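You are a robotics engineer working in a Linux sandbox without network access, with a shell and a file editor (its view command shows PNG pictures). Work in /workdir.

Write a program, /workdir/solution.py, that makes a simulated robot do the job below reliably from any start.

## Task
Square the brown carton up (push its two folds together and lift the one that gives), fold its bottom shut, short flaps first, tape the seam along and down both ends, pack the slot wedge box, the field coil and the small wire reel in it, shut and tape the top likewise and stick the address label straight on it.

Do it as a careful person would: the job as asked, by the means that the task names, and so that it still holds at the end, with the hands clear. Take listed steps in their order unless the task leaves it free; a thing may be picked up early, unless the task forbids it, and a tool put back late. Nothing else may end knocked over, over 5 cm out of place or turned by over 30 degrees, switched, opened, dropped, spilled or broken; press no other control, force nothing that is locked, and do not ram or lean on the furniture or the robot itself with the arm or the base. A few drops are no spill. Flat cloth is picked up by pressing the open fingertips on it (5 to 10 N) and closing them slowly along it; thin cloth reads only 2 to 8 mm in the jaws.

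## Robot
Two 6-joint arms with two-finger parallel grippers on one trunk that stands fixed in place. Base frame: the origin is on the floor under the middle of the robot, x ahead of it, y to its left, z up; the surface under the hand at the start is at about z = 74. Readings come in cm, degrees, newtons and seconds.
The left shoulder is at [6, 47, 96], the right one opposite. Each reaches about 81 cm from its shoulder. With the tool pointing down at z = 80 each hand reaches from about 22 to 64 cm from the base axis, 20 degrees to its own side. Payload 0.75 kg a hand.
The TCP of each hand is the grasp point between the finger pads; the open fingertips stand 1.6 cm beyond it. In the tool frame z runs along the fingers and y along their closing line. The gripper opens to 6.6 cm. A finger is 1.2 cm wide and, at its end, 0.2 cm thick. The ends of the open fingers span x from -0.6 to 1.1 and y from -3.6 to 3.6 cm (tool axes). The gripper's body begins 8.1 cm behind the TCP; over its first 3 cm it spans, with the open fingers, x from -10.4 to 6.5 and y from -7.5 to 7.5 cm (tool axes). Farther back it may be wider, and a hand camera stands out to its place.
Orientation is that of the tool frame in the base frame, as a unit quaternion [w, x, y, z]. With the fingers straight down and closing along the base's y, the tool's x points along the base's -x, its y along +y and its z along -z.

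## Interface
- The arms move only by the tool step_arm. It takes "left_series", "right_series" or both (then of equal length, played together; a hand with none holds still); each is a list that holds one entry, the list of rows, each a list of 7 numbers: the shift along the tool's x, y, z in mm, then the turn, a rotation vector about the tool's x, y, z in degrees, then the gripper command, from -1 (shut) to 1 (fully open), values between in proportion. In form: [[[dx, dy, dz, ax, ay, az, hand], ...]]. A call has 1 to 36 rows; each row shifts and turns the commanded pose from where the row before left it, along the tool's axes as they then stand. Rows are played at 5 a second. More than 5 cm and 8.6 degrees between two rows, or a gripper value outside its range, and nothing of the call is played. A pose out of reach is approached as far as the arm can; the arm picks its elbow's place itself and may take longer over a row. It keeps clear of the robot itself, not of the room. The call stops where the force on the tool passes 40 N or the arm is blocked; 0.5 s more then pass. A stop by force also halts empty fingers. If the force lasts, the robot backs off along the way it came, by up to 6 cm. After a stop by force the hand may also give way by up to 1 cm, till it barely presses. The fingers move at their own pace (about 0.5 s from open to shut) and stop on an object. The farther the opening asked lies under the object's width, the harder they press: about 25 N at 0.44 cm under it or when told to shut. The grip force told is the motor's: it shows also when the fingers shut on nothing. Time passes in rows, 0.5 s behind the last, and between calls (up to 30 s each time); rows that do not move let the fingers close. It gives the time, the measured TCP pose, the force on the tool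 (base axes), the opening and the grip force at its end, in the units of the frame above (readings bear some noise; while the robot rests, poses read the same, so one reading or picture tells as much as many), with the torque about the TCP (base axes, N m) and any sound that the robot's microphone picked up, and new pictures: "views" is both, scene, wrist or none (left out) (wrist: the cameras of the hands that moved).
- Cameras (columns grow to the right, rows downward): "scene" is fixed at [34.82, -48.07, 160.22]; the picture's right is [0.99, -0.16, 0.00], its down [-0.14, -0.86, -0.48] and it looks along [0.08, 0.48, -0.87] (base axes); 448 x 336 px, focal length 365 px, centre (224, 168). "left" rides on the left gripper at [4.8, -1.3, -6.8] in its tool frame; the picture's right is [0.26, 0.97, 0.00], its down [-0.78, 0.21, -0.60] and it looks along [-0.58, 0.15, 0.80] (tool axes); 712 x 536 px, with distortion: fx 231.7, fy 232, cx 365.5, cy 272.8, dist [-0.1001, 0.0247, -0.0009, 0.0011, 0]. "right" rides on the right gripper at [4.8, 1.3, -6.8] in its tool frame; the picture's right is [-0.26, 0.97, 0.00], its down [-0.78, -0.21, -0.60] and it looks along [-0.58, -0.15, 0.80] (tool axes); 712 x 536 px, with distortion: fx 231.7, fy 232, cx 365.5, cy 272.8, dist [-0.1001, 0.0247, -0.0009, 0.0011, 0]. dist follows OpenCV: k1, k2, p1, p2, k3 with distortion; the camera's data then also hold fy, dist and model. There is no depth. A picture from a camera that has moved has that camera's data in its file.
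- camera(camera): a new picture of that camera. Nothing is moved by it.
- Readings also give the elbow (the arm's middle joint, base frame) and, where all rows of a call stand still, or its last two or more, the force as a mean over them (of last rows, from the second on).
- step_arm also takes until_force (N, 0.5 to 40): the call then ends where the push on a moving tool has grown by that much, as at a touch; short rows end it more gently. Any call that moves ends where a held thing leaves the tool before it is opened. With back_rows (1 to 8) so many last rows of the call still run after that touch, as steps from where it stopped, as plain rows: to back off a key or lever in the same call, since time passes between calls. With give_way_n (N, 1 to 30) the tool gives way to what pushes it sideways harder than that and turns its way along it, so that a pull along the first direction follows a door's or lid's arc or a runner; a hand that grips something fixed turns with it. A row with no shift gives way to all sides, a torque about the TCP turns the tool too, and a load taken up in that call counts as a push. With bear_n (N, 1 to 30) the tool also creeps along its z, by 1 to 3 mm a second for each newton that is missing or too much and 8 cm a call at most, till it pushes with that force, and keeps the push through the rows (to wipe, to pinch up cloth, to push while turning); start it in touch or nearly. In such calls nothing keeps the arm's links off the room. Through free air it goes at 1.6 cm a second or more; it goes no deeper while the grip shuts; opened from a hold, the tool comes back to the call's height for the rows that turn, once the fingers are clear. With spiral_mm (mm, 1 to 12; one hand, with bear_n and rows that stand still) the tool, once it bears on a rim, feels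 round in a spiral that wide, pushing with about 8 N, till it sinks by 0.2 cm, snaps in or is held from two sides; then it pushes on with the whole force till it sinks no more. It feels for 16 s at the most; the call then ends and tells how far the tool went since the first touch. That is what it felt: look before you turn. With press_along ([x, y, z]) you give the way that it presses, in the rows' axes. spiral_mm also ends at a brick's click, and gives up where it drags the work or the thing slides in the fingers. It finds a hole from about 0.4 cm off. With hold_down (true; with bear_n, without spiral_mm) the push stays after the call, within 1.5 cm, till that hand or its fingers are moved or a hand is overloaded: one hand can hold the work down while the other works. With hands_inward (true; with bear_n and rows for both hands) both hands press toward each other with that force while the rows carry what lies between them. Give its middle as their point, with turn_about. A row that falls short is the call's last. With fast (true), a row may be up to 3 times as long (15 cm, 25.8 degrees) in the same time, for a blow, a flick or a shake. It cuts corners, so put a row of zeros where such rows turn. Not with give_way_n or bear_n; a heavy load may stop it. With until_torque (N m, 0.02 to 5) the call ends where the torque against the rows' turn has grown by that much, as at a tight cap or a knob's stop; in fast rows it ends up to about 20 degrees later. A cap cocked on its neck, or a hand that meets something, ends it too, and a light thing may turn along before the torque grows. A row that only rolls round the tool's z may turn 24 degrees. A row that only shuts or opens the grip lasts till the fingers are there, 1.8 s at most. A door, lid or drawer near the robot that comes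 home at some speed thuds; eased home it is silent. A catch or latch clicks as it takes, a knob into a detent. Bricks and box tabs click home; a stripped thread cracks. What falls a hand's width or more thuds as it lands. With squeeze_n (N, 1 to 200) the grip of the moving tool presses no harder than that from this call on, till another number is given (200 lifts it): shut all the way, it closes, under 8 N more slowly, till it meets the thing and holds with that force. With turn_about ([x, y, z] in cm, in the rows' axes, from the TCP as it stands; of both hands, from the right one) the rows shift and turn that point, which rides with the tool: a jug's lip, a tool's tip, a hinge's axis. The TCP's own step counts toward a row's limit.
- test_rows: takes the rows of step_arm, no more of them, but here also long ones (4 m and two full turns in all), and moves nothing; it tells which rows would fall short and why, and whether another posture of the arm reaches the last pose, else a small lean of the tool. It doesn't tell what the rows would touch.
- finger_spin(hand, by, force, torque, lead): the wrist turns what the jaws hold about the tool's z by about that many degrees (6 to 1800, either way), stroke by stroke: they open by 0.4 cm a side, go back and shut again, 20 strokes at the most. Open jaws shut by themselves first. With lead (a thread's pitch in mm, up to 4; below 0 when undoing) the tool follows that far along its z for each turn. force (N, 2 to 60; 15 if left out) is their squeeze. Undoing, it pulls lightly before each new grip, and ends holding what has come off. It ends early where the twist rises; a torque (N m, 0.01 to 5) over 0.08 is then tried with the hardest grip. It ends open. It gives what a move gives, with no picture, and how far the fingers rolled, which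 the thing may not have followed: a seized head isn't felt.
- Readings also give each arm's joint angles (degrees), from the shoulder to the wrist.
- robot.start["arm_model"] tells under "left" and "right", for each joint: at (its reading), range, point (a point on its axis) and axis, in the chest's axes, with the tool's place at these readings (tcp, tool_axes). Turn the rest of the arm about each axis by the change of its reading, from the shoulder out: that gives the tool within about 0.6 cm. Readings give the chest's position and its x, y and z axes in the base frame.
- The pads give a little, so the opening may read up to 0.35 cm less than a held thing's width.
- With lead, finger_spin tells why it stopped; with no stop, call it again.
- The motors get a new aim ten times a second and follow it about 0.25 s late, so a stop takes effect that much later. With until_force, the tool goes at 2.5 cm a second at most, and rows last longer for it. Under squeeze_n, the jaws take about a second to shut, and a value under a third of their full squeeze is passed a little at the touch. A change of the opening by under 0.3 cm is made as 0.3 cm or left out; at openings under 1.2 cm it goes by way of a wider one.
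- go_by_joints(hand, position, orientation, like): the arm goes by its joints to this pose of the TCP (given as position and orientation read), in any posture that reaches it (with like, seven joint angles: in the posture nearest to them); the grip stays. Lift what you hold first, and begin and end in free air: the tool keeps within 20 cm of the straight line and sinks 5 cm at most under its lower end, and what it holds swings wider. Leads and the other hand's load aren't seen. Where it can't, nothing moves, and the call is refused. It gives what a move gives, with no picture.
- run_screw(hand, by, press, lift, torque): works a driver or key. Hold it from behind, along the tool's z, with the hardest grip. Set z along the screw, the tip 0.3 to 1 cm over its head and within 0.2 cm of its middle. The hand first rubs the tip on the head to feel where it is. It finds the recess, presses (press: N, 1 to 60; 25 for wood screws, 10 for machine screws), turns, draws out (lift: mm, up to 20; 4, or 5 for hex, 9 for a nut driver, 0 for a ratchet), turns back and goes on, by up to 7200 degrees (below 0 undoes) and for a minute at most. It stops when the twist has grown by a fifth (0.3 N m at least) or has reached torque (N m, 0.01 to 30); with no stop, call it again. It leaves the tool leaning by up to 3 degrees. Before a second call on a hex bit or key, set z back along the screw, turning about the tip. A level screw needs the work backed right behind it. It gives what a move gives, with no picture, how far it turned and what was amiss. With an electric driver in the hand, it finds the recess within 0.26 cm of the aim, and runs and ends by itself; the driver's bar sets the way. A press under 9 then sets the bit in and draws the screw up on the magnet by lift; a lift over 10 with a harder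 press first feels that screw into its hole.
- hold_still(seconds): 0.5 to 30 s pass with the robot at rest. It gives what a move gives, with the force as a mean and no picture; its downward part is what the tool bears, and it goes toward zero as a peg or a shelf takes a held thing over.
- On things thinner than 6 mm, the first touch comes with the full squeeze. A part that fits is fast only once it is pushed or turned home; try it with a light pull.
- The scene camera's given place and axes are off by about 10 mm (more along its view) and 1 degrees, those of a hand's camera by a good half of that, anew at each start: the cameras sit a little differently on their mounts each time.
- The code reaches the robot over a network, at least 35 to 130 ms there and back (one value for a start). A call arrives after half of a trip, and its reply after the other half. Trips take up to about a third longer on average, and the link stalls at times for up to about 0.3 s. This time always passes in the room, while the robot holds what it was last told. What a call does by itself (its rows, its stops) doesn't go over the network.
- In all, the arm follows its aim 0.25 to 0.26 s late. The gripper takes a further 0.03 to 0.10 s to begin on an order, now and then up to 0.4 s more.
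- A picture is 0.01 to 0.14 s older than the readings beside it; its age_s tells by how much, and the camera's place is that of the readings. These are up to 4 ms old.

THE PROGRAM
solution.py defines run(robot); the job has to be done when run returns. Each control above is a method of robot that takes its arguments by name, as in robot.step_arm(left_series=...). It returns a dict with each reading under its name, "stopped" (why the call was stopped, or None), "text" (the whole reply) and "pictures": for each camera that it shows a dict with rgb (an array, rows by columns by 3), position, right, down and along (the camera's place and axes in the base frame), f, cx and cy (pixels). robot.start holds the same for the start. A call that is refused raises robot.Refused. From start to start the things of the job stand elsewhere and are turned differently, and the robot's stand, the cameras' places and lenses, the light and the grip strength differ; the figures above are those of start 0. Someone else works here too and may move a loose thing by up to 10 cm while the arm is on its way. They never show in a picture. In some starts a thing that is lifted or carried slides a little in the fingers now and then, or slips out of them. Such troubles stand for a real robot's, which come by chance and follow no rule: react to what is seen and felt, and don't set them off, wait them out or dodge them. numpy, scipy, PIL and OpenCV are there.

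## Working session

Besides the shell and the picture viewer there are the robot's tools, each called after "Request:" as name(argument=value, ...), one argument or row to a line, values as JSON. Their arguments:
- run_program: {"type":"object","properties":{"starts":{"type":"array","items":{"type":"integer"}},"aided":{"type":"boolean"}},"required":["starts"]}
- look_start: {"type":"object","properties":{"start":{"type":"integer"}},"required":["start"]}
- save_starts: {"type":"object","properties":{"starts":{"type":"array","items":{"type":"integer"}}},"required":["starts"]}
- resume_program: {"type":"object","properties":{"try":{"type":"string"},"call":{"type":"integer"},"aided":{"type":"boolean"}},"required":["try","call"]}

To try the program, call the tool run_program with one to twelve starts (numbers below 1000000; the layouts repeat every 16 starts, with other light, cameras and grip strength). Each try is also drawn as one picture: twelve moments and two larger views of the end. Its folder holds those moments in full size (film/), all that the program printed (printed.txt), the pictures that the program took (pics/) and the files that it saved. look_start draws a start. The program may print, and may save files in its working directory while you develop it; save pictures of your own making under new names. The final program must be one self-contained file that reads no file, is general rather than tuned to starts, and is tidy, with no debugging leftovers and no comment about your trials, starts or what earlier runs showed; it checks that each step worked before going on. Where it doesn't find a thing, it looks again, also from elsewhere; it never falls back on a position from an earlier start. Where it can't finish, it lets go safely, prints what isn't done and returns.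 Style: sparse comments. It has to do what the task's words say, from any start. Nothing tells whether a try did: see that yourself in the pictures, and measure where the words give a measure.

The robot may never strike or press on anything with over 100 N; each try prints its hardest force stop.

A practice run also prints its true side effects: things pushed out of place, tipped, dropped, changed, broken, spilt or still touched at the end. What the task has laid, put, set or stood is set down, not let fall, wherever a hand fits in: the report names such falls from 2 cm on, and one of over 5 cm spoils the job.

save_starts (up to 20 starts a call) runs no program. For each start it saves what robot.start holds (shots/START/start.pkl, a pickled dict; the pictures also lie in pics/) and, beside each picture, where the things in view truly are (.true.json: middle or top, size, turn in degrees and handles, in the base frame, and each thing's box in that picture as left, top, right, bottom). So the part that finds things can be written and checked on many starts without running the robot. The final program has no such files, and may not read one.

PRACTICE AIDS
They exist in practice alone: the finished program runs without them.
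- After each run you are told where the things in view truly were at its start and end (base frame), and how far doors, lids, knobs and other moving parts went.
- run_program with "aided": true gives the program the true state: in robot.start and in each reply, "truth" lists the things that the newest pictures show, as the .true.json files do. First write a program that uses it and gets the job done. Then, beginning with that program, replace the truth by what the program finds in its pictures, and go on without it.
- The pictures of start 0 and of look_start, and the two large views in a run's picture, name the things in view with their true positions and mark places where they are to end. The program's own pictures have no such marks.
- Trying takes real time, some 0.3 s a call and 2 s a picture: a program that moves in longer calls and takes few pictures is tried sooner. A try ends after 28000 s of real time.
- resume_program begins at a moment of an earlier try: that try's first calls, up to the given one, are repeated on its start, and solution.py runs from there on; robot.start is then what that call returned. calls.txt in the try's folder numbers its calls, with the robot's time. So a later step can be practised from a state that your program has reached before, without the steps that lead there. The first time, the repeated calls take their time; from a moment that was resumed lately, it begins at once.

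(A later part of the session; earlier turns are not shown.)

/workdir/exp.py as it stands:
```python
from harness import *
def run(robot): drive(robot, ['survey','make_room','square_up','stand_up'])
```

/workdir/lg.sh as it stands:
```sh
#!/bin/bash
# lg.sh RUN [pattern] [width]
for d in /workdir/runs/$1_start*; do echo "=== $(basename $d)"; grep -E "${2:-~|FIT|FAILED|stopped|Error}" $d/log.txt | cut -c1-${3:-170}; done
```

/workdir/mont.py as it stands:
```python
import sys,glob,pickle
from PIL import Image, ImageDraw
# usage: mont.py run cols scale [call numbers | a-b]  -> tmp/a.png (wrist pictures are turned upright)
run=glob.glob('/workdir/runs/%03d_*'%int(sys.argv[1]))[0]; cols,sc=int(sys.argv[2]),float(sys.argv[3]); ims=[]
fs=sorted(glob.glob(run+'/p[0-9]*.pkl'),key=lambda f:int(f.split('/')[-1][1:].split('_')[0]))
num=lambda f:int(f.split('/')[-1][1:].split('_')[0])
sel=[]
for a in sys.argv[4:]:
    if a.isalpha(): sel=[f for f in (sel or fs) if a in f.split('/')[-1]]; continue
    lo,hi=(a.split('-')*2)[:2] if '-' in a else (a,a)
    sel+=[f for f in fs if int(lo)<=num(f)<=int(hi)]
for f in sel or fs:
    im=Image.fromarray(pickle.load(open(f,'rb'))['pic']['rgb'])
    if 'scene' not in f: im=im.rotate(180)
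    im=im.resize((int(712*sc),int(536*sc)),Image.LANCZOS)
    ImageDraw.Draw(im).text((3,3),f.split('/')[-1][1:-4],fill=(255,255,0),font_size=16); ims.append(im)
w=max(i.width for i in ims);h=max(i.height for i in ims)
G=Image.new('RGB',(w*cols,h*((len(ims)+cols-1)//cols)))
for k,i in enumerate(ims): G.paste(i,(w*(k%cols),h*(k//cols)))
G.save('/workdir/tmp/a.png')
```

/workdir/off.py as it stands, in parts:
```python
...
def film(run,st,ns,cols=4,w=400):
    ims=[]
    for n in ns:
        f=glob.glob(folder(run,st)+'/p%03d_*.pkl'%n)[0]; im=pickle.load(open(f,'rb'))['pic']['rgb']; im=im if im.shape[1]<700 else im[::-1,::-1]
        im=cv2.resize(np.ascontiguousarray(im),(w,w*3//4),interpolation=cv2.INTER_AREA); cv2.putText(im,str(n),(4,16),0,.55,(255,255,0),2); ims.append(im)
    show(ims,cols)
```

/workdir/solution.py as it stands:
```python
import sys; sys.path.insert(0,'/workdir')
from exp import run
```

```bash
cd /workdir; cat dev.py; cat lib.py
```

```text
"""Development harness: logging, checkpoints."""
import sys, os, pickle, time, glob
sys.path.insert(0, '/workdir')
import numpy as np
from core import *
np.set_printoptions(precision=1, suppress=True, linewidth=200)
STD = ('stops so far','clock','left_','right_','chest','right joints','left joints')
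def f1(v): return '[' + ' '.join('%.1f' % x for x in v) + ']'

class Spy:
    def __init__(s, robot, n0=0):
        s._r = robot; s.n = n0; s.start = robot.start; s.Refused = robot.Refused; s.rig = None; s.truth = {}
        s.quiet = False; s.npic = 0; s.log = []
        s._truth(robot.start)
    def _truth(s, r):
        s.fresh = {t['name'].replace('brown carton ', ''): t for t in r.get('truth', [])}
        s.truth.update(s.fresh)
    def __getattr__(s, name):
        fn = getattr(s._r, name)
        def w(**kw):
            r = fn(**kw); s.n += 1
            s.reads = {**s.__dict__.get('reads', {}), **{k: v for k, v in r.items() if k not in ('pictures', 'text')}}
            if r.get('pictures'):
                s._truth(r)
                for c, p in r['pictures'].items():
                    pickle.dump(dict(pic=p, read=s.reads), open('p%03d_%s.pkl' % (s.n, c), 'wb'))
            hs = [h for h in HANDS if h + '_series' in kw or kw.get('hand') == h]
            extra = [l for l in r['text'].split('\n') if not l.startswith(STD)]
            out = '#%d %s t=%s' % (s.n, name.replace('step_arm', 'mv'), r.get('clock'))
            if name == 'camera': out += ' ' + kw['camera']; extra = []
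            for h in hs:
                out += ' | %s%s F[%.0f %.0f %.0f] w%.1f' % (h[0].upper(), f1(r[h + '_position']), *r[h + '_wrist_force'], r[h + '_gripper_width'])
            extra = [e[:150] for e in extra if not e.startswith('pictures')]
            if (not s.quiet and name != 'camera') or extra: print(out, *extra, flush=True)
            return r
        return w
    def angles(s):
        return ' '.join('%s=%.4g' % (''.join(w[0] if i else w[:2] for i, w in enumerate(k.split())), t['now']) for k, t in sorted(s.fresh.items()) if 'now' in t and abs(t['now']) > 2.5 and (abs(t['now'] - 90) > 2.7 or 'top' in k)) + ' | ' + ' '.join('%s %s yaw %.0f tilt %.0f' % (k[-6:], f1(t['centre']), t['yaw'], t['tilt']) for k, t in s.fresh.items() if k in ('brown carton', 'blue tape gun'))

def begin(robot, resume=None):
    """resume=(run folder prefix, checkpoint name)"""
    if resume is None:
        spy = Spy(robot); rig = Rig(spy); rig.mem = {}
    else:
        d = pickle.load(open(glob.glob('/workdir/runs/%s*/ck_%s.pkl' % resume)[0], 'rb'))
        spy = Spy(robot, d['n']); rig = Rig.__new__(Rig); rig.__dict__.update(d['rig']); rig.robot = spy
        rig.__dict__.setdefault('load',{h:None for h in HANDS})
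        spy.truth = {**d['truth'], **spy.truth}
    return rig, spy

def ck(rig, name):
    d = {k: v for k, v in rig.__dict__.items() if k != 'robot'}
    d['last'] = {k: v for k, v in d['last'].items() if k != 'pictures'}
    pickle.dump(dict(n=rig.robot.n, rig=d, truth=rig.robot.truth), open('ck_%s.pkl' % name, 'wb'))
    print('== checkpoint', name, 'call', rig.robot.n, flush=True)

def err(rig, h):
    a, m = rig.aim[h], rig.at(h)
    return '%s err %s %s q %s' % (h, f1(m.p - a.p), f1(rotvec(m.R @ a.R.T)), np.round(rig.joints(h)))

def look(rig, *cams):
    for c in cams or ('scene',): rig.picture(c)
    print('   #%d' % rig.robot.n, rig.robot.angles(), flush=True)

def loadpic(run, n):
    f = glob.glob('/workdir/runs/%03d_*/p%03d_*.pkl' % (run, n))[0]
    d = pickle.load(open(f, 'rb')); return View(d['pic']), d['read']
def readpose(r, h):
    w, x, y, z = r[h + '_orientation']; return Pose(r[h + '_position'], Rotation.from_quat([x, y, z, w]).as_matrix())
def plane(view, o, a, b, ra, rb, sc, gamma=1, step=2):
    """picture resampled on the plane o + a*s + b*t, with a grid"""
    S, T = np.meshgrid(np.arange(ra[0], ra[1], 1 / sc), np.arange(rb[0], rb[1], 1 / sc))
    im = view.sample(o + S[..., None] * a + T[..., None] * b)
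    im = np.ascontiguousarray((255 * (im / 255.) ** gamma).astype(np.uint8))
    ov = im.copy()
    for s in range(int(np.ceil(ra[0] / step)) * step, int(ra[1]), step):
        x = int((s - ra[0]) * sc); cv2.line(ov, (x, 0), (x, 9999), (0, 255, 0), 1); cv2.putText(im, str(s), (x + 2, 12), 0, .4, (255, 255, 0))
    for t in range(int(np.ceil(rb[0] / step)) * step, int(rb[1]), step):
        y = int((t - rb[0]) * sc); cv2.line(ov, (0, y), (9999, y), (0, 255, 0), 1); cv2.putText(im, str(t), (0, y - 2), 0, .4, (255, 255, 0))
    return np.where(ov.sum(2, keepdims=True) == 255, (im * .7 + ov * .3), im).astype(np.uint8)
def show(ims, cols=None, name='a'):
    cols = cols or len(ims); h = max(i.shape[0] for i in ims); w = max(i.shape[1] for i in ims)
    G = np.zeros((h * ((len(ims) + cols - 1) // cols), w * cols, 3), np.uint8)
    for k, i in enumerate(ims): G[h * (k // cols):h * (k // cols) + i.shape[0], w * (k % cols):w * (k % cols) + i.shape[1]] = i if i.ndim == 3 else i[..., None]
    cv2.imwrite('/workdir/tmp/%s.png' % name, G[..., ::-1])
def crops(run, items, sc=2, cols=None, gamma=1, flip=False):
    """items: (call, x0,y0,x1,y1) in the picture as mont.py shows it (wrist pictures turned by 180)"""
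    ims = []
    for n, x0, y0, x1, y1 in items:
        v, r = loadpic(run, n); im = v.rgb[::-1, ::-1] if flip else v.rgb
        im = cv2.resize(np.ascontiguousarray(im[y0:y1, x0:x1]), None, fx=sc, fy=sc, interpolation=cv2.INTER_CUBIC)
        im = (255 * (im / 255.) ** gamma).astype(np.uint8)
        cv2.putText(im, str(n), (4, 16), 0, .55, (255, 255, 0), 2); ims.append(im)
    show(ims, cols)
from dev import *
def tipat(p,R,off=(0,0,1.6)): return Pose(p-R@vec(*off),R)
def flat(spy):
    t=spy.truth['brown carton']; c=vec(*t['centre']); c[2]=74; return Pose(c,rot(Z,t['yaw']))
def pointing(z,cam):
    z=unit(z); return tool(z,np.cross(z,cam))
def clamp(c,yaw,lean,out,F=0,incl=45):
    """c middle between the fingertips; long axis e = y turned by yaw; lean<0: hands toward the robot"""
    Q=rot(Z,yaw)@rot(Y,lean); e=Q[:,1]; d=-Q[:,2]; a=np.radians(incl)
    return {h:tipat(c+side(h)*(10.8+out)*e,pointing(-side(h)*e*np.cos(a)+d*np.sin(a),-d)).pushing(-side(h)*F*e) for h in HANDS}
def both(*steps): return {h:[s[h] for s in steps] for h in HANDS}
def qs(h,P,near=None):
    q=joints_for(h,P,near); return None if q is None else np.round(q)
def pinch2(c,yaw,roll,depth=1.3,beta=35,up=2.0,half=10.35):
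    """c = middle of the tube; roll 0 = lying, bottom toward the robot; 90 = bottom up"""
    Q=Pose(c,rot(Z,yaw)@rot(Y,roll)); R=pointing(rot(Y,beta)@X,-Z)
    return {h:Q@Pose((-12.2+depth,side(h)*half,up),R) for h in HANDS}
ROLLER=vec(14.15,-5.05,0)
def gun_grip(gamma,at=-7.0,cam=1):
    """tool pose in the gun frame (a nose, b, c up)"""
    z=rot(Y,-gamma)@-Z
    return Pose((at,-1.67,0),pointing(z,-cam*X))
def gun_pose(p,e,tilt):
    """gun frame with the roller centre at p, travelling along e, handle tilted forward"""
    a=-(Z*np.cos(np.radians(tilt))+e*np.sin(np.radians(tilt))); c=np.cross(Z,e); R=np.column_stack([a,np.cross(c,a),c])
    return Pose(p-R@ROLLER,R)
def frame(c,phi):
    """box frame: x = travel e, y = toward the right hand (-n), z up"""
    return Pose(c,rot(Z,phi))
def box_now(spy):
    T=spy.truth; l,r=vec(*T['left wall']['centre']),vec(*T['right wall']['centre']); c=(l+r)/2; c[2]=0
    return frame(c,heading(l-r)%360)
def hand_R(h,lean_e=0,lean_n=0,across=True,flip=False):
    """in the box frame: hand leaning toward +x by lean_e, toward its own side by lean_n"""
    R=tool(-Z,(-Y if across else side(h)*-X)*(-1 if flip else 1))
    return rot(X,side(h)*lean_n)@rot(Y,lean_e)@R
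DRY='dry' in sys.argv[0]
def gunsay(g,spy,B=None):
    t=spy.fresh.get('blue tape gun')
    if t is None: print('   gun unseen'); return
    print('   gun',{k:t[k] for k in ('centre','yaw','tilt','handles') if k in t}, err(g,'right'), g.last['right_wrist_torque'])
    if B is not None:
        G=g.at('right')@GRIP.inv(); print('   read: centre',f1(G.p),'handle',f1(G@vec(-9.4,-1.67,0)),'roller in box',f1(B.inv()@(G@ROLLER)))
GRIP=gun_grip(45,-6,-1)
def true_roller(g,spy):
    t=spy.fresh.get('blue tape gun')
    if t is None: return None
    G=g.at('right')@GRIP.inv(); c=vec(*t['centre']); a=G.R@vec(-9.4,-1.67,0); b=vec(*t['handles'][0])-c
    w=np.cross(unit(a),unit(b)); R=from_rotvec(np.degrees(w))@G.R
    return c+R@ROLLER
def gunsay(g,spy,B):
    p=true_roller(g,spy); G=g.at('right')@GRIP.inv()
    print('      roller read',f1(B.inv()@(G@ROLLER)),'true',p is not None and f1(B.inv()@p),np.round(g.joints('right')),np.array(g.last['right_wrist_torque'])*10)
CAM={'left':Pose((4.8,-1.3,-6.8),np.column_stack([unit((.26,.97,0)),unit((-.78,.21,-.6)),unit((-.58,.15,.8))])),
     'right':Pose((4.8,1.3,-6.8),np.column_stack([unit((-.26,.97,0)),unit((-.78,-.21,-.6)),unit((-.58,-.15,.8))]))}
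def seeing(h,eye,target,up=Z,off=8):
    """tool pose with the camera at eye looking at target, camera side toward up"""
    d=unit(vec(*target)-vec(*eye)); y=unit(np.cross(d,up)); x=np.cross(y,d)
    R=np.column_stack([x,y,d])@rot(Y,off)
    return Pose(vec(*eye)-R@CAM[h].p,R)
def margin(h,P):
    d=60.59-np.linalg.norm(P.p-20*P.R[:,2]-shoulder(h)); q=joints_for(h,P)
    if q is None: return d
    return min(d,joint_room(q)/4,(q[4]-10)/3,(q[1]+15)/3)
def arc(B,h,top,ang,r=5.2,out=0,e=0,lean=35):
    a=np.radians(ang); F=4*min(1,ang/30)+(3 if ang>85 else 0)
    n=vec(0,side(h)*np.cos(a),-np.sin(a)); p=vec(e,-side(h)*(7.4-r*np.sin(a)),top-.2+r*np.cos(a))-(.6+out)*n
    return (B@tipat(p,hand_R(h,0,lean,across=False,flip=h=='left'))).pushing(B.R@n*F)
def gunat(B,x,z,tilt,y=0): return gun_pose(B@vec(x,y,z),B.R[:,0],tilt)@GRIP
GUNLOAD=(4.5,GRIP.inv()@vec(2,0,0),GRIP.inv()@ROLLER)
```

```bash
cd /workdir && ./lg.sh 072 '.' 220 | tail -120
```

```text
=== 072_start0
>> survey
#1 mv t=3.1 | L[35.9 28.5 104.2] F[9 -3 4] w6.6 | R[35.9 -28.6 104.2] F[9 4 5] w6.6
   FIT flat_carton [2, 3, 4] [43.8 -0.7 108.4] grade 0.99 [[278, 287], [294, 296], [282, 283]] surprise 6
#5 mv t=6.7 | L[43.4 12.2 101.1] F[-12 12 -6] w6.6 | R[43.3 -12.7 101.1] F[-12 -13 -6] w6.6
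   FIT flat_carton [6, 7, 8] [44.0 -1.0 108.3] grade 0.99 [[207, 210], [210, 211], [219, 220]] surprise 3
   FIT board [6, 7] [46.5 30.2 -10.5] grade 0.72 [[17, 58], [113, 122]] surprise 4
   FIT feeder [6, 8] [34.2 -33.6 9.9] grade 0.89 [[229, 256], [124, 140]] surprise 1
   FIT lying_gun [6, 8] [54.6 -35.4 87.4] grade 0.92 [[422, 436], [368, 422]] surprise 4
   cpu 2.0 == checkpoint survey call 8
>> make_room
#9 mv t=11.6 | L[38.9 10.5 88.8] F[2 -1 4] w0.0 | R[46.4 -13.4 89.3] F[3 2 4] w0.0
   FIT flat_carton [10, 11, 12] [44.0 -1.0 108.3] grade 0.99 [[309, 315], [99, 99], [111, 111]] surprise 2
#13 mv t=13.8 | L[38.8 10.6 78.5] F[1 -2 3] w0.0 | R[46.3 -13.4 78.9] F[3 3 4] w0.0
#14 mv t=15.4 | L[38.8 10.7 76.2] F[-4 4 17] w0.0 | R[46.2 -13.5 76.7] F[-1 -2 18] w0.0
#15 mv t=17.8 | L[41.5 11.1 76.2] F[-7 7 10] w0.0 | R[41.3 -14.3 76.7] F[12 7 5] w0.0
#16 mv t=19.3 | L[41.4 11.3 79.9] F[2 -2 -7] w0.0 | R[40.3 -13.8 80.0] F[-2 -0 -6] w0.0
#17 mv t=22.3 | L[41.2 11.1 89.0] F[1 -2 -7] w0.0 | R[40.8 -14.0 89.3] F[-0 -0 -7] w0.0
   FIT flat_carton [18, 19, 20] [42.9 -1.7 90.1] grade 0.99 [[311, 318], [100, 100], [116, 116]] surprise 1
   cpu 0.6 == checkpoint make_room call 20
>> square_up
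#21 mv t=25.1 | L[41.8 18.1 77.1] F[0 0 4] w0.0 | R[41.7 -21.0 77.5] F[3 2 4] w0.0
#22 mv t=26.5 | L[41.8 18.1 75.1] F[-10 8 11] w0.0 | R[41.6 -21.0 75.5] F[-15 -11 14] w0.0
#23 mv t=27.7 | L[41.7 17.1 75.1] F[-10 15 5] w0.0 | R[41.5 -19.9 75.6] F[-11 -17 6] w0.0
#24 mv t=28.9 | L[41.8 17.1 75.0] F[-4 16 10] w0.0 | R[41.5 -19.9 75.6] F[7 -9 0] w0.0
   ~ squeezed #25 baw=178 | carton [43.4 5.9 74.2] yaw -91 tilt 0 lag [-0.1 -0.0 0.0] [-0.0 -0.0 -0.0]
#26 mv t=31.2 | R[41.5 -19.8 78.5] F[11 -6 -6] w0.0
   ~ lifted #27 baw=178 | carton [43.4 5.9 75.0] yaw -91 tilt 5 lag [-0.1 -0.0 0.1] [0.0 0.1 0.1]
#28 mv t=35.3 | L[41.8 17.4 75.1] F[-2 1 1] w0.0 | R[46.3 -16.9 89.2] F[10 4 1] w0.0 stopped in row 17 (right hand): the arm was blocked (hand on something outside); the commanded pose is now the measured one
   ~ 80 #29 baw=178 | carton [44.9 7.2 78.2] yaw -82 tilt 22 lag [0.0 0.0 0.0] [0.0 0.0 0.0]
#30 mv t=38.0 | R[41.5 -21.5 85.7] F[11 6 -5] w0.0
   ~ released #31 baw=178 | carton [43.5 6.2 74.2] yaw -91 tilt 0 pe gun [54.5 -35.5 76.9] yaw 87 tilt 0 lag [-0.1 -0.1 -0.0] [0.0 0.0 0.0]
#32 mv t=40.2 | R[40.8 -17.0 83.2] F[-7 -4 4] w6.6
#33 mv t=42.8 | L[41.6 17.6 75.0] F[0 -3 6] w0.0 | R[41.3 -6.3 88.4] F[-9 -8 2] w6.6
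   ~ scooped #34 baw=178 | carton [43.5 6.2 74.2] yaw -91 tilt 0 lag [0.2 -0.1 0.0] [-0.1 -0.0 0.0]
#35 mv t=44.6 | R[41.0 -5.3 86.4] F[-10 -9 1] w6.6
   ~ saddled #36 baw=178 | carton [43.5 6.2 74.2] yaw -91 tilt 0 lag [0.2 -0.1 0.0] [0.3 0.5 1.8]
#37 mv t=47.9 | L[41.8 23.7 94.3] F[1 -0 -6] w0.0
   ~ alone #38 baw=178 | carton [43.5 6.2 74.2] yaw -91 tilt 0 lag [0.0 0.0 0.0] [0.3 0.4 1.8]
#39 mv t=50.6 | L[42.1 14.1 93.7] F[-10 6 -2] w0.0 | R[41.2 -1.9 87.1] F[-10 -12 -0] w6.6
   ~ 97 #40 baw=178 | carton [43.5 6.2 74.2] yaw -91 tilt 0 lag [-0.1 0.1 -0.0] [0.3 0.5 1.9]
#41 mv t=52.4 | L[41.7 14.4 89.5] F[-1 -0 3] w0.0
#42 mv t=54.6 | R[41.8 -5.3 96.9] F[0 0 -7] w6.6
   ~ handed #43 baw=178 | carton [43.5 6.2 74.2] yaw -91 tilt 0 lag [0.3 -0.2 1.3] [0.0 0.0 0.0]
#44 mv t=58.8 | L[41.6 23.4 85.8] F[6 -4 -0] w0.0
   ~ 134 #45 baw=178 | carton [43.5 6.2 74.2] yaw -91 tilt 0 lag [0.3 -0.2 0.7] [-0.0 0.0 -0.2]
#46 mv t=62.5 | L[42.1 13.5 97.5] F[2 -1 -7] w0.0
   ~ free #47 baw=178 | carton [43.5 6.2 74.2] yaw -91 tilt 0 lag [0.0 0.0 0.0] [-0.1 -0.0 -0.4]
   cpu 0.3 == checkpoint square_up call 47
>> stand_up
#48 mv t=63.5 | L[42.1 13.4 99.5] F[0 1 -6] w0.0 | R[41.8 -5.2 99.4] F[0 -0 -7] w6.6
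#49 mv t=66.5 | L[35.3 13.5 102.1] F[8 -9 1] w4.6 | R[34.5 -7.9 102.0] F[9 10 1] w4.6
   FIT box [50, 51, 52] [43.2 -8.1 89.1 15.6] grade 0.53 [[159, 245], [14, 187], [240, 343]] surprise 51
FAILED stand_up the squared carton was not found 
=== 072_start13
>> survey
#1 mv t=3.1 | L[35.7 28.5 104.2] F[10 -4 3] w6.6 | R[36.0 -28.4 104.3] F[10 2 4] w6.6
   FIT flat_carton [2, 3, 4] [43.6 -1.6 85.5] grade 0.99 [[291, 298], [262, 265], [288, 290]] surprise 12
#5 mv t=6.6 | L[43.3 13.2 101.6] F[-13 12 -6] w6.6 | R[42.9 -11.5 101.2] F[-13 -14 -7] w6.6
   FIT flat_carton [6, 7, 8] [43.2 -1.5 85.7] grade 0.99 [[340, 347], [243, 245], [221, 223]] surprise 2
   FIT board [6, 7] [45.2 31.7 18.4] grade 0.81 [[15, 20], [81, 99]] surprise 4
   FIT feeder [6, 8] [33.7 -31.1 12.7] grade 0.86 [[198, 206], [117, 161]] surprise 1
   FIT lying_gun [6, 8] [54.4 -37.6 87.4] grade 0.92 [[306, 312], [376, 426]] surprise 3
   cpu 1.8 == checkpoint survey call 8
>> make_room
#9 mv t=11.2 | L[42.8 11.3 89.6] F[2 -1 4] w0.0 | R[40.9 -12.8 89.4] F[11 10 -1] w0.0
   FIT flat_carton [10, 11, 12] [43.3 -1.5 85.5] grade 0.99 [[258, 266], [129, 129], [144, 144]] surprise 2
#13 mv t=13.2 | L[42.8 11.4 79.2] F[1 -2 5] w0.0 | R[40.6 -12.7 79.6] F[1 2 4] w0.0
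#14 mv t=14.8 | L[43.0 11.4 76.7] F[-7 7 14] w0.0 | R[41.1 -12.8 77.1] F[-7 -7 21] w0.0
#15 mv t=15.9 | L[41.2 12.1 76.9] F[10 -10 3] w0.0 | R[42.2 -12.1 77.0] F[-6 -11 14] w0.0
#16 mv t=17.4 | L[41.0 12.6 80.1] F[0 -0 -7] w0.0 | R[41.2 -11.1 80.3] F[1 0 -7] w0.0
#17 mv t=20.4 | L[41.2 12.8 89.6] F[1 -2 -7] w0.0 | R[41.0 -11.4 89.8] F[0 1 -8] w0.0
   FIT flat_carton [18, 19, 20] [42.8 -0.1 90.3] grade 0.99 [[263, 269], [135, 135], [152, 152]] surprise 1
   cpu 0.6 == checkpoint make_room call 20
>> square_up
#21 mv t=23.0 | L[42.2 20.2 77.9] F[1 0 4] w0.0 | R[42.3 -18.6 77.9] F[1 2 5] w0.0
#22 mv t=24.6 | L[42.5 20.0 75.7] F[-6 4 5] w0.0 | R[42.2 -18.3 75.8] F[-14 -12 15] w0.0
#23 mv t=25.9 | L[42.5 19.2 76.0] F[-6 13 7] w0.0 | R[42.3 -17.6 75.9] F[-11 -19 5] w0.0
#24 mv t=26.8 | L[42.5 19.2 76.0] F[-4 16 12] w0.0 | R[42.4 -17.6 76.0] F[9 -7 -2] w0.0
   ~ squeezed #25 baw=178 | carton [43.2 7.9 74.2] yaw -90 tilt 0 lag [-0.0 0.0 0.0] [-0.0 -0.0 -0.0]
#26 mv t=29.1 | R[42.1 -17.3 78.8] F[12 -3 -5] w0.0
   ~ lifted #27 baw=167.2 lew=12.9 | carton [43.2 7.8 74.2] yaw -90 tilt 0 lag [-0.0 0.0 0.0] [0.2 -0.1 0.2]
#28 mv t=33.3 | L[42.7 19.7 75.7] F[-5 5 7] w0.0 | R[42.7 -6.3 90.8] F[-10 -11 0] w0.0
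   ~ 80 #29 baw=102.8 lew=77.2 riw=77.2 | carton [43.4 8.0 74.4] yaw -90 tilt 1 lag [-0.3 -0.5 0.3] [-0.4 0.3 -0.1]
#30 mv t=35.6 | R[42.5 -18.6 86.0] F[11 7 -5] w0.0
   ~ released #31 baw=155 lew=25 | carton [43.4 8.2 74.2] yaw -90 tilt 0 lag [-0.3 -0.5 0.3] [0.0 0.0 0.0]
#32 mv t=37.6 | R[42.3 -15.7 83.7] F[-8 -4 4] w6.6
#33 mv t=40.6 | L[42.8 19.8 75.6] F[5 -3 8] w0.0 | R[43.7 -5.7 89.5] F[-10 -14 4] w6.6
   ~ scooped #34 baw=122.8 lew=57.2 | carton [43.8 8.2 75.5] yaw -88 tilt 7 lag [-0.0 0.0 0.0] [-1.1 1.1 -0.1]
#35 mv t=42.3 | R[45.2 -5.3 89.4] F[-7 -20 14] w6.6
   ~ saddled #36 baw=119.8 lew=60.2 riw=60.2 | carton [44.6 8.3 75.0] yaw -84 tilt 4 lag [-0.1 -0.1 0.0] [-2.7 2.4 -0.1]
#37 mv t=45.5 | L[42.1 25.2 95.0] F[1 0 -7] w0.0
   ~ alone #38 baw=137.5 lew=42.5 | carton [43.6 14.3 75.3] yaw -91 tilt 3 lag [0.0 0.0 0.0] [0.3 0.1 1.5]
#39 mv t=48.2 | L[41.8 15.8 94.6] F[-9 7 -2] w0.0 | R[42.1 0.5 88.6] F[-13 -15 2] w6.6
   ~ 97 #40 baw=137.6 lew=42.4 | carton [43.8 16.7 75.7] yaw -91 tilt 5 lag [0.1 0.2 -0.1] [-0.1 0.6 1.6]
#41 mv t=50.0 | L[41.5 16.1 90.5] F[1 0 3] w0.0
#42 mv t=52.4 | R[42.3 -2.7 98.3] F[11 11 -1] w6.6
   ~ handed #43 baw=158.7 lew=21.3 riw=21.3 | carton [43.8 14.2 74.5] yaw -92 tilt 2 lag [0.4 -0.1 1.1] [0.0 0.0 0.0]
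#44 mv t=56.5 | L[41.7 25.2 86.7] F[-4 1 2] w0.0
   ~ 134 #45 baw=158.7 lew=21.3 riw=21.3 | carton [43.8 14.2 74.5] yaw -92 tilt 2 lag [0.3 -0.2 0.6] [0.0 -0.0 -0.3]
#46 mv t=60.1 | L[41.9 15.3 98.5] F[2 -1 -7] w0.0
   ~ free #47 baw=158.7 lew=21.3 riw=21.3 | carton [43.8 14.2 74.5] yaw -92 tilt 2 lag [0.0 0.0 0.0] [0.0 -0.0 -0.4]
   cpu 0.3 == checkpoint square_up call 47
>> stand_up
#48 mv t=61.0 | L[41.9 15.2 100.4] F[1 -1 -6] w0.0 | R[42.2 -2.8 100.3] F[1 0 -6] w6.6
#49 mv t=64.1 | L[35.1 15.7 102.6] F[9 -9 2] w4.6 | R[34.6 -5.6 103.0] F[9 11 1] w4.6
   FIT box [50, 51, 52] [43.3 3.3 88.2 -12.4] grade 0.37 [[80, 169], [28, 225], [130, 258]] surprise 44
FAILED stand_up the squared carton was not found 
```

```bash
cd /workdir && python3 - <<EOF
from off import *
film(72,13,[25,27,29,31,34,36,38,40,43],cols=3,w=448)
EOF
ls runs | tail -30; ls runs/015* runs/016* runs/019*| head -80
```

```text
051_start8
052_start8
053_start8
054_start8
055_start8
056_start8
057_start8
058_start8
059_start8
060_start8
061_start8
062_start8
063_start8
064_start8
065_start8
066_start8
067_start8
068_start8
069_start10
069_start4
069_start8
070_start0
070_start13
070_start5
070_start8
071_start0
071_start13
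071_start8
072_start0
072_start13
runs/015_start8:
calls.txt
ck_a.pkl
ck_b.pkl
film
film.png
p005_scene.pkl
p009_scene.pkl
p011_scene.pkl
p013_scene.pkl
p015_scene.pkl
p017_scene.pkl
p019_scene.pkl
p021_scene.pkl
p022_left.pkl
p023_right.pkl
pics
printed.txt
solution.py

runs/016_start8:
calls.txt
ck_a.pkl
film
film.png
p011_scene.pkl
p013_scene.pkl
p015_scene.pkl
p017_scene.pkl
p019_scene.pkl
p021_scene.pkl
p023_scene.pkl
p025_scene.pkl
p027_scene.pkl
p029_scene.pkl
p030_left.pkl
p031_right.pkl
pics
printed.txt
solution.py

runs/019_start8:
calls.txt
ck_a.pkl
ck_b.pkl
film
film.png
p040_scene.pkl
p042_scene.pkl
p044_scene.pkl
p046_scene.pkl
p049_scene.pkl
p051_scene.pkl
p053_scene.pkl
p055_scene.pkl
p057_scene.pkl
p059_scene.pkl
p061_scene.pkl
p062_left.pkl
p063_right.pkl
pics
printed.txt
solution.py
```

View /workdir/tmp/a.png

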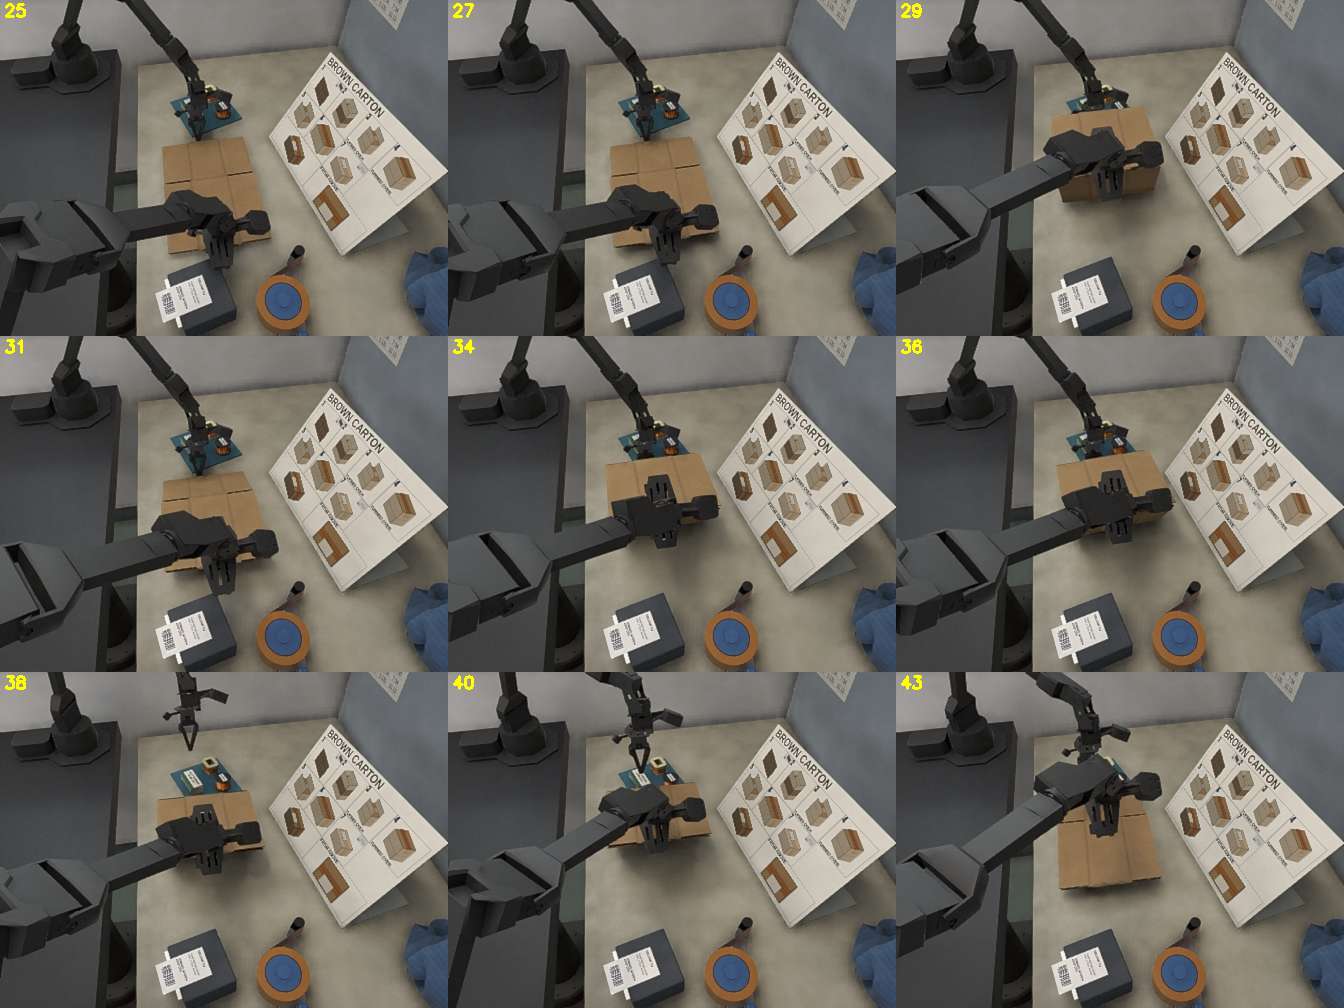

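```bash
cd /workdir && for r in 015 016 017 018 019; do echo "=== $r"; wc -l runs/${r}_start8/solution.py; grep -vE '^$' runs/${r}_start8/printed.txt | cut -c1-200 | head -60; done
```

```text
=== 015
2 runs/015_start8/solution.py
#1 mv t=2.2 | L[43.3 12.4 80.4] F[-8 8 3] w0.0 | R[45.5 -12.6 80.7] F[-1 -1 4] w0.0
#2 mv t=3.9 | L[43.8 12.5 76.5] F[-2 0 12] w0.0 | R[45.5 -12.6 76.9] F[-0 1 22] w0.0
#3 mv t=6.7 | L[33.3 13.6 76.5] F[8 -8 2] w0.0 | R[33.6 -11.8 77.0] F[10 8 7] w0.0
#4 mv t=7.6 | L[32.8 13.3 80.2] F[0 0 -8] w0.0 | R[32.3 -11.7 80.0] F[-0 -1 -7] w0.0
   #5 baw=178 lew=2 | carton [35.4 7.4 74.2] yaw -91 tilt 0
#6 mv t=9.9 | L[35.5 20.5 76.6] F[-4 2 4] w0.0 | R[35.0 -19.8 76.8] F[-0 0 4] w0.0
#7 mv t=11.3 | L[36.0 20.2 75.8] F[-7 9 21] w0.0 | R[34.9 -19.7 75.8] F[-10 -10 20] w0.0
#8 mv t=12.7 | L[36.0 19.4 75.8] F[-8 13 10] w0.0 | R[35.1 -18.9 76.0] F[-10 -14 8] w0.0
   #9 baw=178 lew=2 | carton [35.6 7.5 74.2] yaw -91 tilt 0
== checkpoint a call 9
-- 6 0
#10 mv t=13.9 | L[36.0 19.4 75.8] F[-11 19 18] w0.0 | R[35.1 -18.9 76.0] F[-5 -16 8] w0.0
   #11 baw=178 lew=2 | carton [35.6 7.5 74.2] yaw -91 tilt 0
-- 6 0.6
#12 mv t=14.9 | L[36.0 19.4 75.8] F[-8 17 18] w0.0 | R[35.2 -18.9 76.2] F[2 -9 -11] w0.0
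   #13 baw=178 lew=2 | carton [35.6 7.6 74.3] yaw -91 tilt 0
-- 6 1.5
#14 mv t=16.1 | L[36.0 19.4 75.8] F[-7 16 17] w0.0 | R[35.1 -18.8 77.1] F[0 -10 -10] w0.0
   #15 baw=177.8 lew=2.2 | carton [35.6 7.6 74.5] yaw -91 tilt 1
-- 12 1.5
#16 mv t=17.5 | L[36.0 19.4 75.8] F[-6 24 18] w0.0 | R[35.1 -18.8 77.1] F[2 -14 -7] w0.0
   #17 baw=173.8 lew=6.2 | carton [35.6 7.6 74.2] yaw -91 tilt 0
-- 18 1.5
#18 mv t=18.7 | L[36.0 19.4 75.8] F[-6 27 16] w0.0 | R[35.1 -18.8 77.2] F[-2 -24 -7] w0.0
   #19 baw=173.7 lew=6.3 | carton [35.6 7.6 74.2] yaw -91 tilt 0
-- 24 1.5
#20 mv t=20.0 | L[36.1 19.4 75.8] F[4 -1 2] w0.0 | R[35.2 -18.8 77.2] F[-0 0 -1] w0.0 stopped in row 3 (left hand): the force on the tool passed its limit at 40 N (the readings are from after the stop
   #21 baw=174.6 lew=5.4 | carton [35.7 7.5 74.3] yaw -91 tilt 0
== checkpoint b call 21
   #23 baw=174.6 lew=5.4 riw=5.4 | carton [35.7 7.5 74.3] yaw -91 tilt 0
=== 016
2 runs/016_start8/solution.py
#10 mv t=15.1 | L[36.0 19.4 75.8] F[-9 22 17] w0.0 | R[35.1 -18.5 78.7] F[-1 -12 -9] w0.0
   #11 baw=167.8 lew=12.2 | carton [35.6 7.6 74.2] yaw -91 tilt 0
#12 mv t=16.1 | L[36.1 19.4 75.8] F[-8 19 21] w0.0 | R[35.4 -18.2 80.1] F[-0 -11 -9] w0.0
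   #13 baw=162.1 lew=17.9 | carton [35.7 7.5 74.2] yaw -90 tilt 0
#14 mv t=17.6 | L[36.1 19.4 75.8] F[-6 12 17] w0.0 | R[35.8 -16.5 83.9] F[0 -10 -5] w0.0
   #15 baw=146.2 lew=33.8 | carton [35.9 7.4 74.2] yaw -89 tilt 0
#16 mv t=19.0 | L[36.5 20.1 75.5] F[6 4 10] w0.0 | R[35.9 -13.7 87.1] F[-4 -9 -0] w0.0
   #17 baw=129.9 lew=50.1 | carton [36.0 7.5 74.2] yaw -89 tilt 0
#18 mv t=20.8 | L[36.3 20.1 75.5] F[2 4 12] w0.0 | R[36.1 -8.9 90.0] F[-7 -13 6] w0.0
   #19 baw=108 lew=72 | carton [35.9 7.5 74.2] yaw -88 tilt 0
#20 mv t=22.2 | L[36.3 20.1 75.5] F[3 5 12] w0.0 | R[35.7 -5.0 90.6] F[-7 -12 2] w0.0
   #21 baw=91.6 lew=88.4 | carton [35.8 7.4 74.3] yaw -88 tilt 1
#22 mv t=23.3 | L[36.3 20.1 75.5] F[2 4 10] w0.0 | R[35.9 -3.5 90.6] F[-10 -18 2] w0.0
   #23 baw=84.5 lew=95.5 | carton [36.0 7.1 74.3] yaw -88 tilt 1
== checkpoint a call 23
#24 mv t=25.3 | R[35.2 -6.9 90.0] F[11 13 -1] w0.0
   #25 baw=99.4 lew=80.6 | carton [35.7 7.4 74.2] yaw -89 tilt 0
#26 mv t=27.9 | R[35.1 -12.7 90.3] F[10 10 -2] w0.0
   #27 baw=143.5 lew=36.5 | carton [35.6 7.5 74.2] yaw -89 tilt 0
#28 hold_still t=33.5
   #31 baw=143.5 lew=36.5 riw=36.5 | carton [35.6 7.5 74.2] yaw -89 tilt 0
=== 017
2 runs/017_start8/solution.py
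   #25 baw=84.4 lew=95.6 riw=95.6 | carton [36.0 7.1 74.3] yaw -87 tilt 1
#26 mv t=24.4 | R[36.1 -3.3 90.5] F[2 -3 19] w0.0
   #27 baw=82.4 lew=97.7 riw=97.7 | carton [36.1 6.8 74.3] yaw -87 tilt 1
#28 mv t=27.6 | L[35.6 24.0 91.7] F[0 -1 -7] w0.0
   #29 baw=99.7 lew=80.3 riw=80.3 | carton [35.6 11.7 74.2] yaw -89 tilt 0
#30 mv t=29.0 | R[35.3 -0.3 88.9] F[-8 -13 1] w0.0
   #31 baw=88.4 lew=91.6 riw=91.6 | carton [35.6 11.7 74.2] yaw -89 tilt 0
#32 mv t=30.4 | R[35.3 2.2 88.2] F[-9 -15 0] w0.0
   #33 baw=78.1 lew=101.9 riw=101.9 | carton [35.5 11.6 74.2] yaw -90 tilt 0
#34 mv t=31.8 | R[35.3 4.4 87.1] F[-9 -16 1] w0.0
   #35 baw=66 lew=114 riw=114 | carton [35.4 11.6 74.2] yaw -90 tilt 0
#36 mv t=33.2 | R[35.3 6.5 85.6] F[-9 -16 3] w0.0
   #37 baw=52.5 lew=127.5 riw=127.5 | carton [35.4 11.6 74.3] yaw -90 tilt 1
== checkpoint a call 37
#38 mv t=35.4 | R[35.0 2.4 86.4] F[11 18 -3] w0.0
   #39 baw=75.3 lew=104.7 riw=104.7 | carton [35.3 11.7 74.2] yaw -91 tilt 0
#40 mv t=37.6 | R[35.2 -1.5 88.0] F[11 16 -3] w0.0
   #41 baw=93.5 lew=86.5 riw=86.5 | carton [35.3 11.8 74.2] yaw -91 tilt 0
#42 mv t=40.0 | R[35.7 -9.4 91.2] F[10 11 -3] w0.0
   #43 baw=112.4 lew=67.6 riw=67.6 | carton [35.3 11.8 74.2] yaw -91 tilt 0
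#44 hold_still t=43.6
   #45 baw=112.4 lew=67.6 riw=67.6 | carton [35.3 11.8 74.2] yaw -91 tilt 0
=== 018
2 runs/018_start8/solution.py
#1 mv t=2.2 | R[45.1 -35.2 98.0] F[-6 -2 -3] w6.6
   #3 baw=178 lew=2 riw=2 | carton [46.4 6.7 74.2] yaw -86 tilt 0 pe gun [56.9 -39.2 76.9] yaw 92 tilt 0
{'name': 'blue tape gun', 'centre': [56.9, -39.2, 76.9], 'size': [30.7, 12.5, 5.8], 'yaw': 92.0, 'tilt': 0, 'foot_top_z': [74.0, 79.8], 'handles': [[58.9, -48.5, 76.9]]}
#4 mv t=3.9 | R[47.6 -36.0 87.8] F[-12 -3 0] w6.6
   #5 baw=178 lew=2 riw=2 | carton [46.4 6.7 74.2] yaw -86 tilt 0 pe gun [56.9 -39.2 76.9] yaw 92 tilt 0
#6 mv t=5.3 | R[51.9 -29.2 83.9] F[-17 -7 1] w6.6
   #7 baw=178 lew=2 riw=2 | carton [46.4 6.7 74.2] yaw -86 tilt 0 pe gun [56.9 -39.2 76.9] yaw 92 tilt 0
#8 mv t=6.7 | R[45.6 -28.0 80.8] F[22 5 -2] w6.6
   #9 baw=178 lew=2 riw=2 | carton [46.4 6.7 74.2] yaw -86 tilt 0 pe gun [56.9 -39.2 76.9] yaw 92 tilt 0
#10 mv t=8.5 | R[43.0 -26.6 91.9] F[1 -1 -8] w6.6
#11 mv t=10.7 | R[26.0 -32.7 90.4] F[8 5 -2] w6.6
   #12 baw=178 lew=2 | carton [46.4 6.7 74.2] yaw -86 tilt 0 pe gun [56.9 -39.2 76.9] yaw 92 tilt 0
#13 mv t=13.9 | R[52.6 -47.4 92.6] F[-14 0 -3] w6.6
   #14 lew=2 | carton [46.4 6.7 74.2] yaw -86 tilt 0 pe gun [56.9 -39.2 76.9] yaw 92 tilt 0
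== checkpoint a call 14
=== 019
2 runs/019_start8/solution.py
#38 mv t=34.4 | L[39.5 27.1 91.7] F[-9 0 -0] w0.0
#39 mv t=35.8 | R[35.5 8.3 84.6] F[-12 -23 12] w0.0
   #40 baw=45 frbf=1.3 lew=135.1 riw=135 | carton [35.7 12.3 74.3] yaw -92 tilt 1
#41 mv t=37.0 | R[35.9 9.7 84.6] F[-11 -22 20] w0.0
   #42 baw=45 frbf=1.3 lew=135.1 riw=135 | carton [35.9 14.0 74.3] yaw -92 tilt 1
#43 mv t=38.0 | R[36.0 10.9 84.6] F[-5 -13 25] w0.0
   #44 baw=45 frbf=1.5 lew=135.1 riw=135 | carton [36.0 15.2 74.3] yaw -92 tilt 1
#45 mv t=43.8 | R[35.0 -10.6 92.1] F[9 10 -3] w0.0
   #46 baw=84.7 frbf=1.3 lew=95.3 riw=95.3 | carton [35.7 15.3 74.2] yaw -93 tilt 0
== checkpoint a call 46
#47 mv t=46.8 | L[35.5 32.3 90.6] F[9 0 -4] w6.6 | R[35.4 -5.6 92.7] F[7 8 -2] w6.6
#48 mv t=48.8 | L[35.5 29.0 83.4] F[-6 5 4] w6.6 | R[35.5 1.7 83.6] F[-6 -10 4] w6.6
   #49 baw=89.5 frbf=1.2 lew=90.5 ribf=1.5 riw=90.5 | carton [34.4 14.9 74.2] yaw -89 tilt 0
#50 mv t=50.4 | L[35.2 26.9 83.6] F[-4 2 -1] w6.6 | R[35.7 3.3 83.4] F[-4 -8 4] w6.6
   #51 baw=131.8 frbf=1.2 lew=48.2 ribf=1.4 ritf=1.3 riw=48.2 | carton [34.0 16.4 78.5] yaw -92 tilt 25
#52 mv t=54.6 | L[35.6 10.8 91.8] F[-6 7 1] w6.6 | R[36.0 -10.9 91.7] F[9 7 -6] w6.6
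   #53 baw=130.4 frbf=1.2 lew=49.6 ribf=1.4 ritf=1.3 riw=49.6 | carton [37.0 -0.8 83.4] yaw -102 tilt 45
#54 mv t=58.9 | L[37.2 11.1 91.0] F[-10 6 5] w6.6 | R[37.4 -11.1 90.8] F[-13 -7 4] w6.6
   #55 baw=123.4 frbf=1.1 lew=56.6 ribf=1.4 ritf=1.3 riw=56.6 | carton [35.1 0.0 80.1] yaw -97 tilt 35
#56 mv t=60.5 | L[37.3 11.0 87.3] F[-11 6 8] w6.6 | R[37.4 -11.0 86.8] F[-11 -8 6] w6.6
   #57 baw=125.3 frbf=1.1 lew=54.7 ribf=1.4 ritf=1.3 riw=54.7 | carton [35.2 0.4 79.9] yaw -97 tilt 33
#58 mv t=62.5 | L[37.7 15.8 86.5] F[12 -6 -9] w6.6 | R[37.9 -15.9 86.4] F[13 6 -8] w6.6
   #59 baw=97.5 frbf=1.1 lew=82.5 ribf=1.4 ritf=1.3 riw=82.5 | carton [36.4 1.5 74.2] yaw -93 tilt 0
#60 mv t=64.9 | L[37.1 19.7 99.6] F[11 -3 -2] w6.6 | R[37.3 -19.9 99.6] F[12 3 -0] w6.6
   #63 baw=97.5 frbf=1.1 lew=82.5 ribf=1.4 ritf=1.3 riw=82.5 | 
== checkpoint b call 63
```

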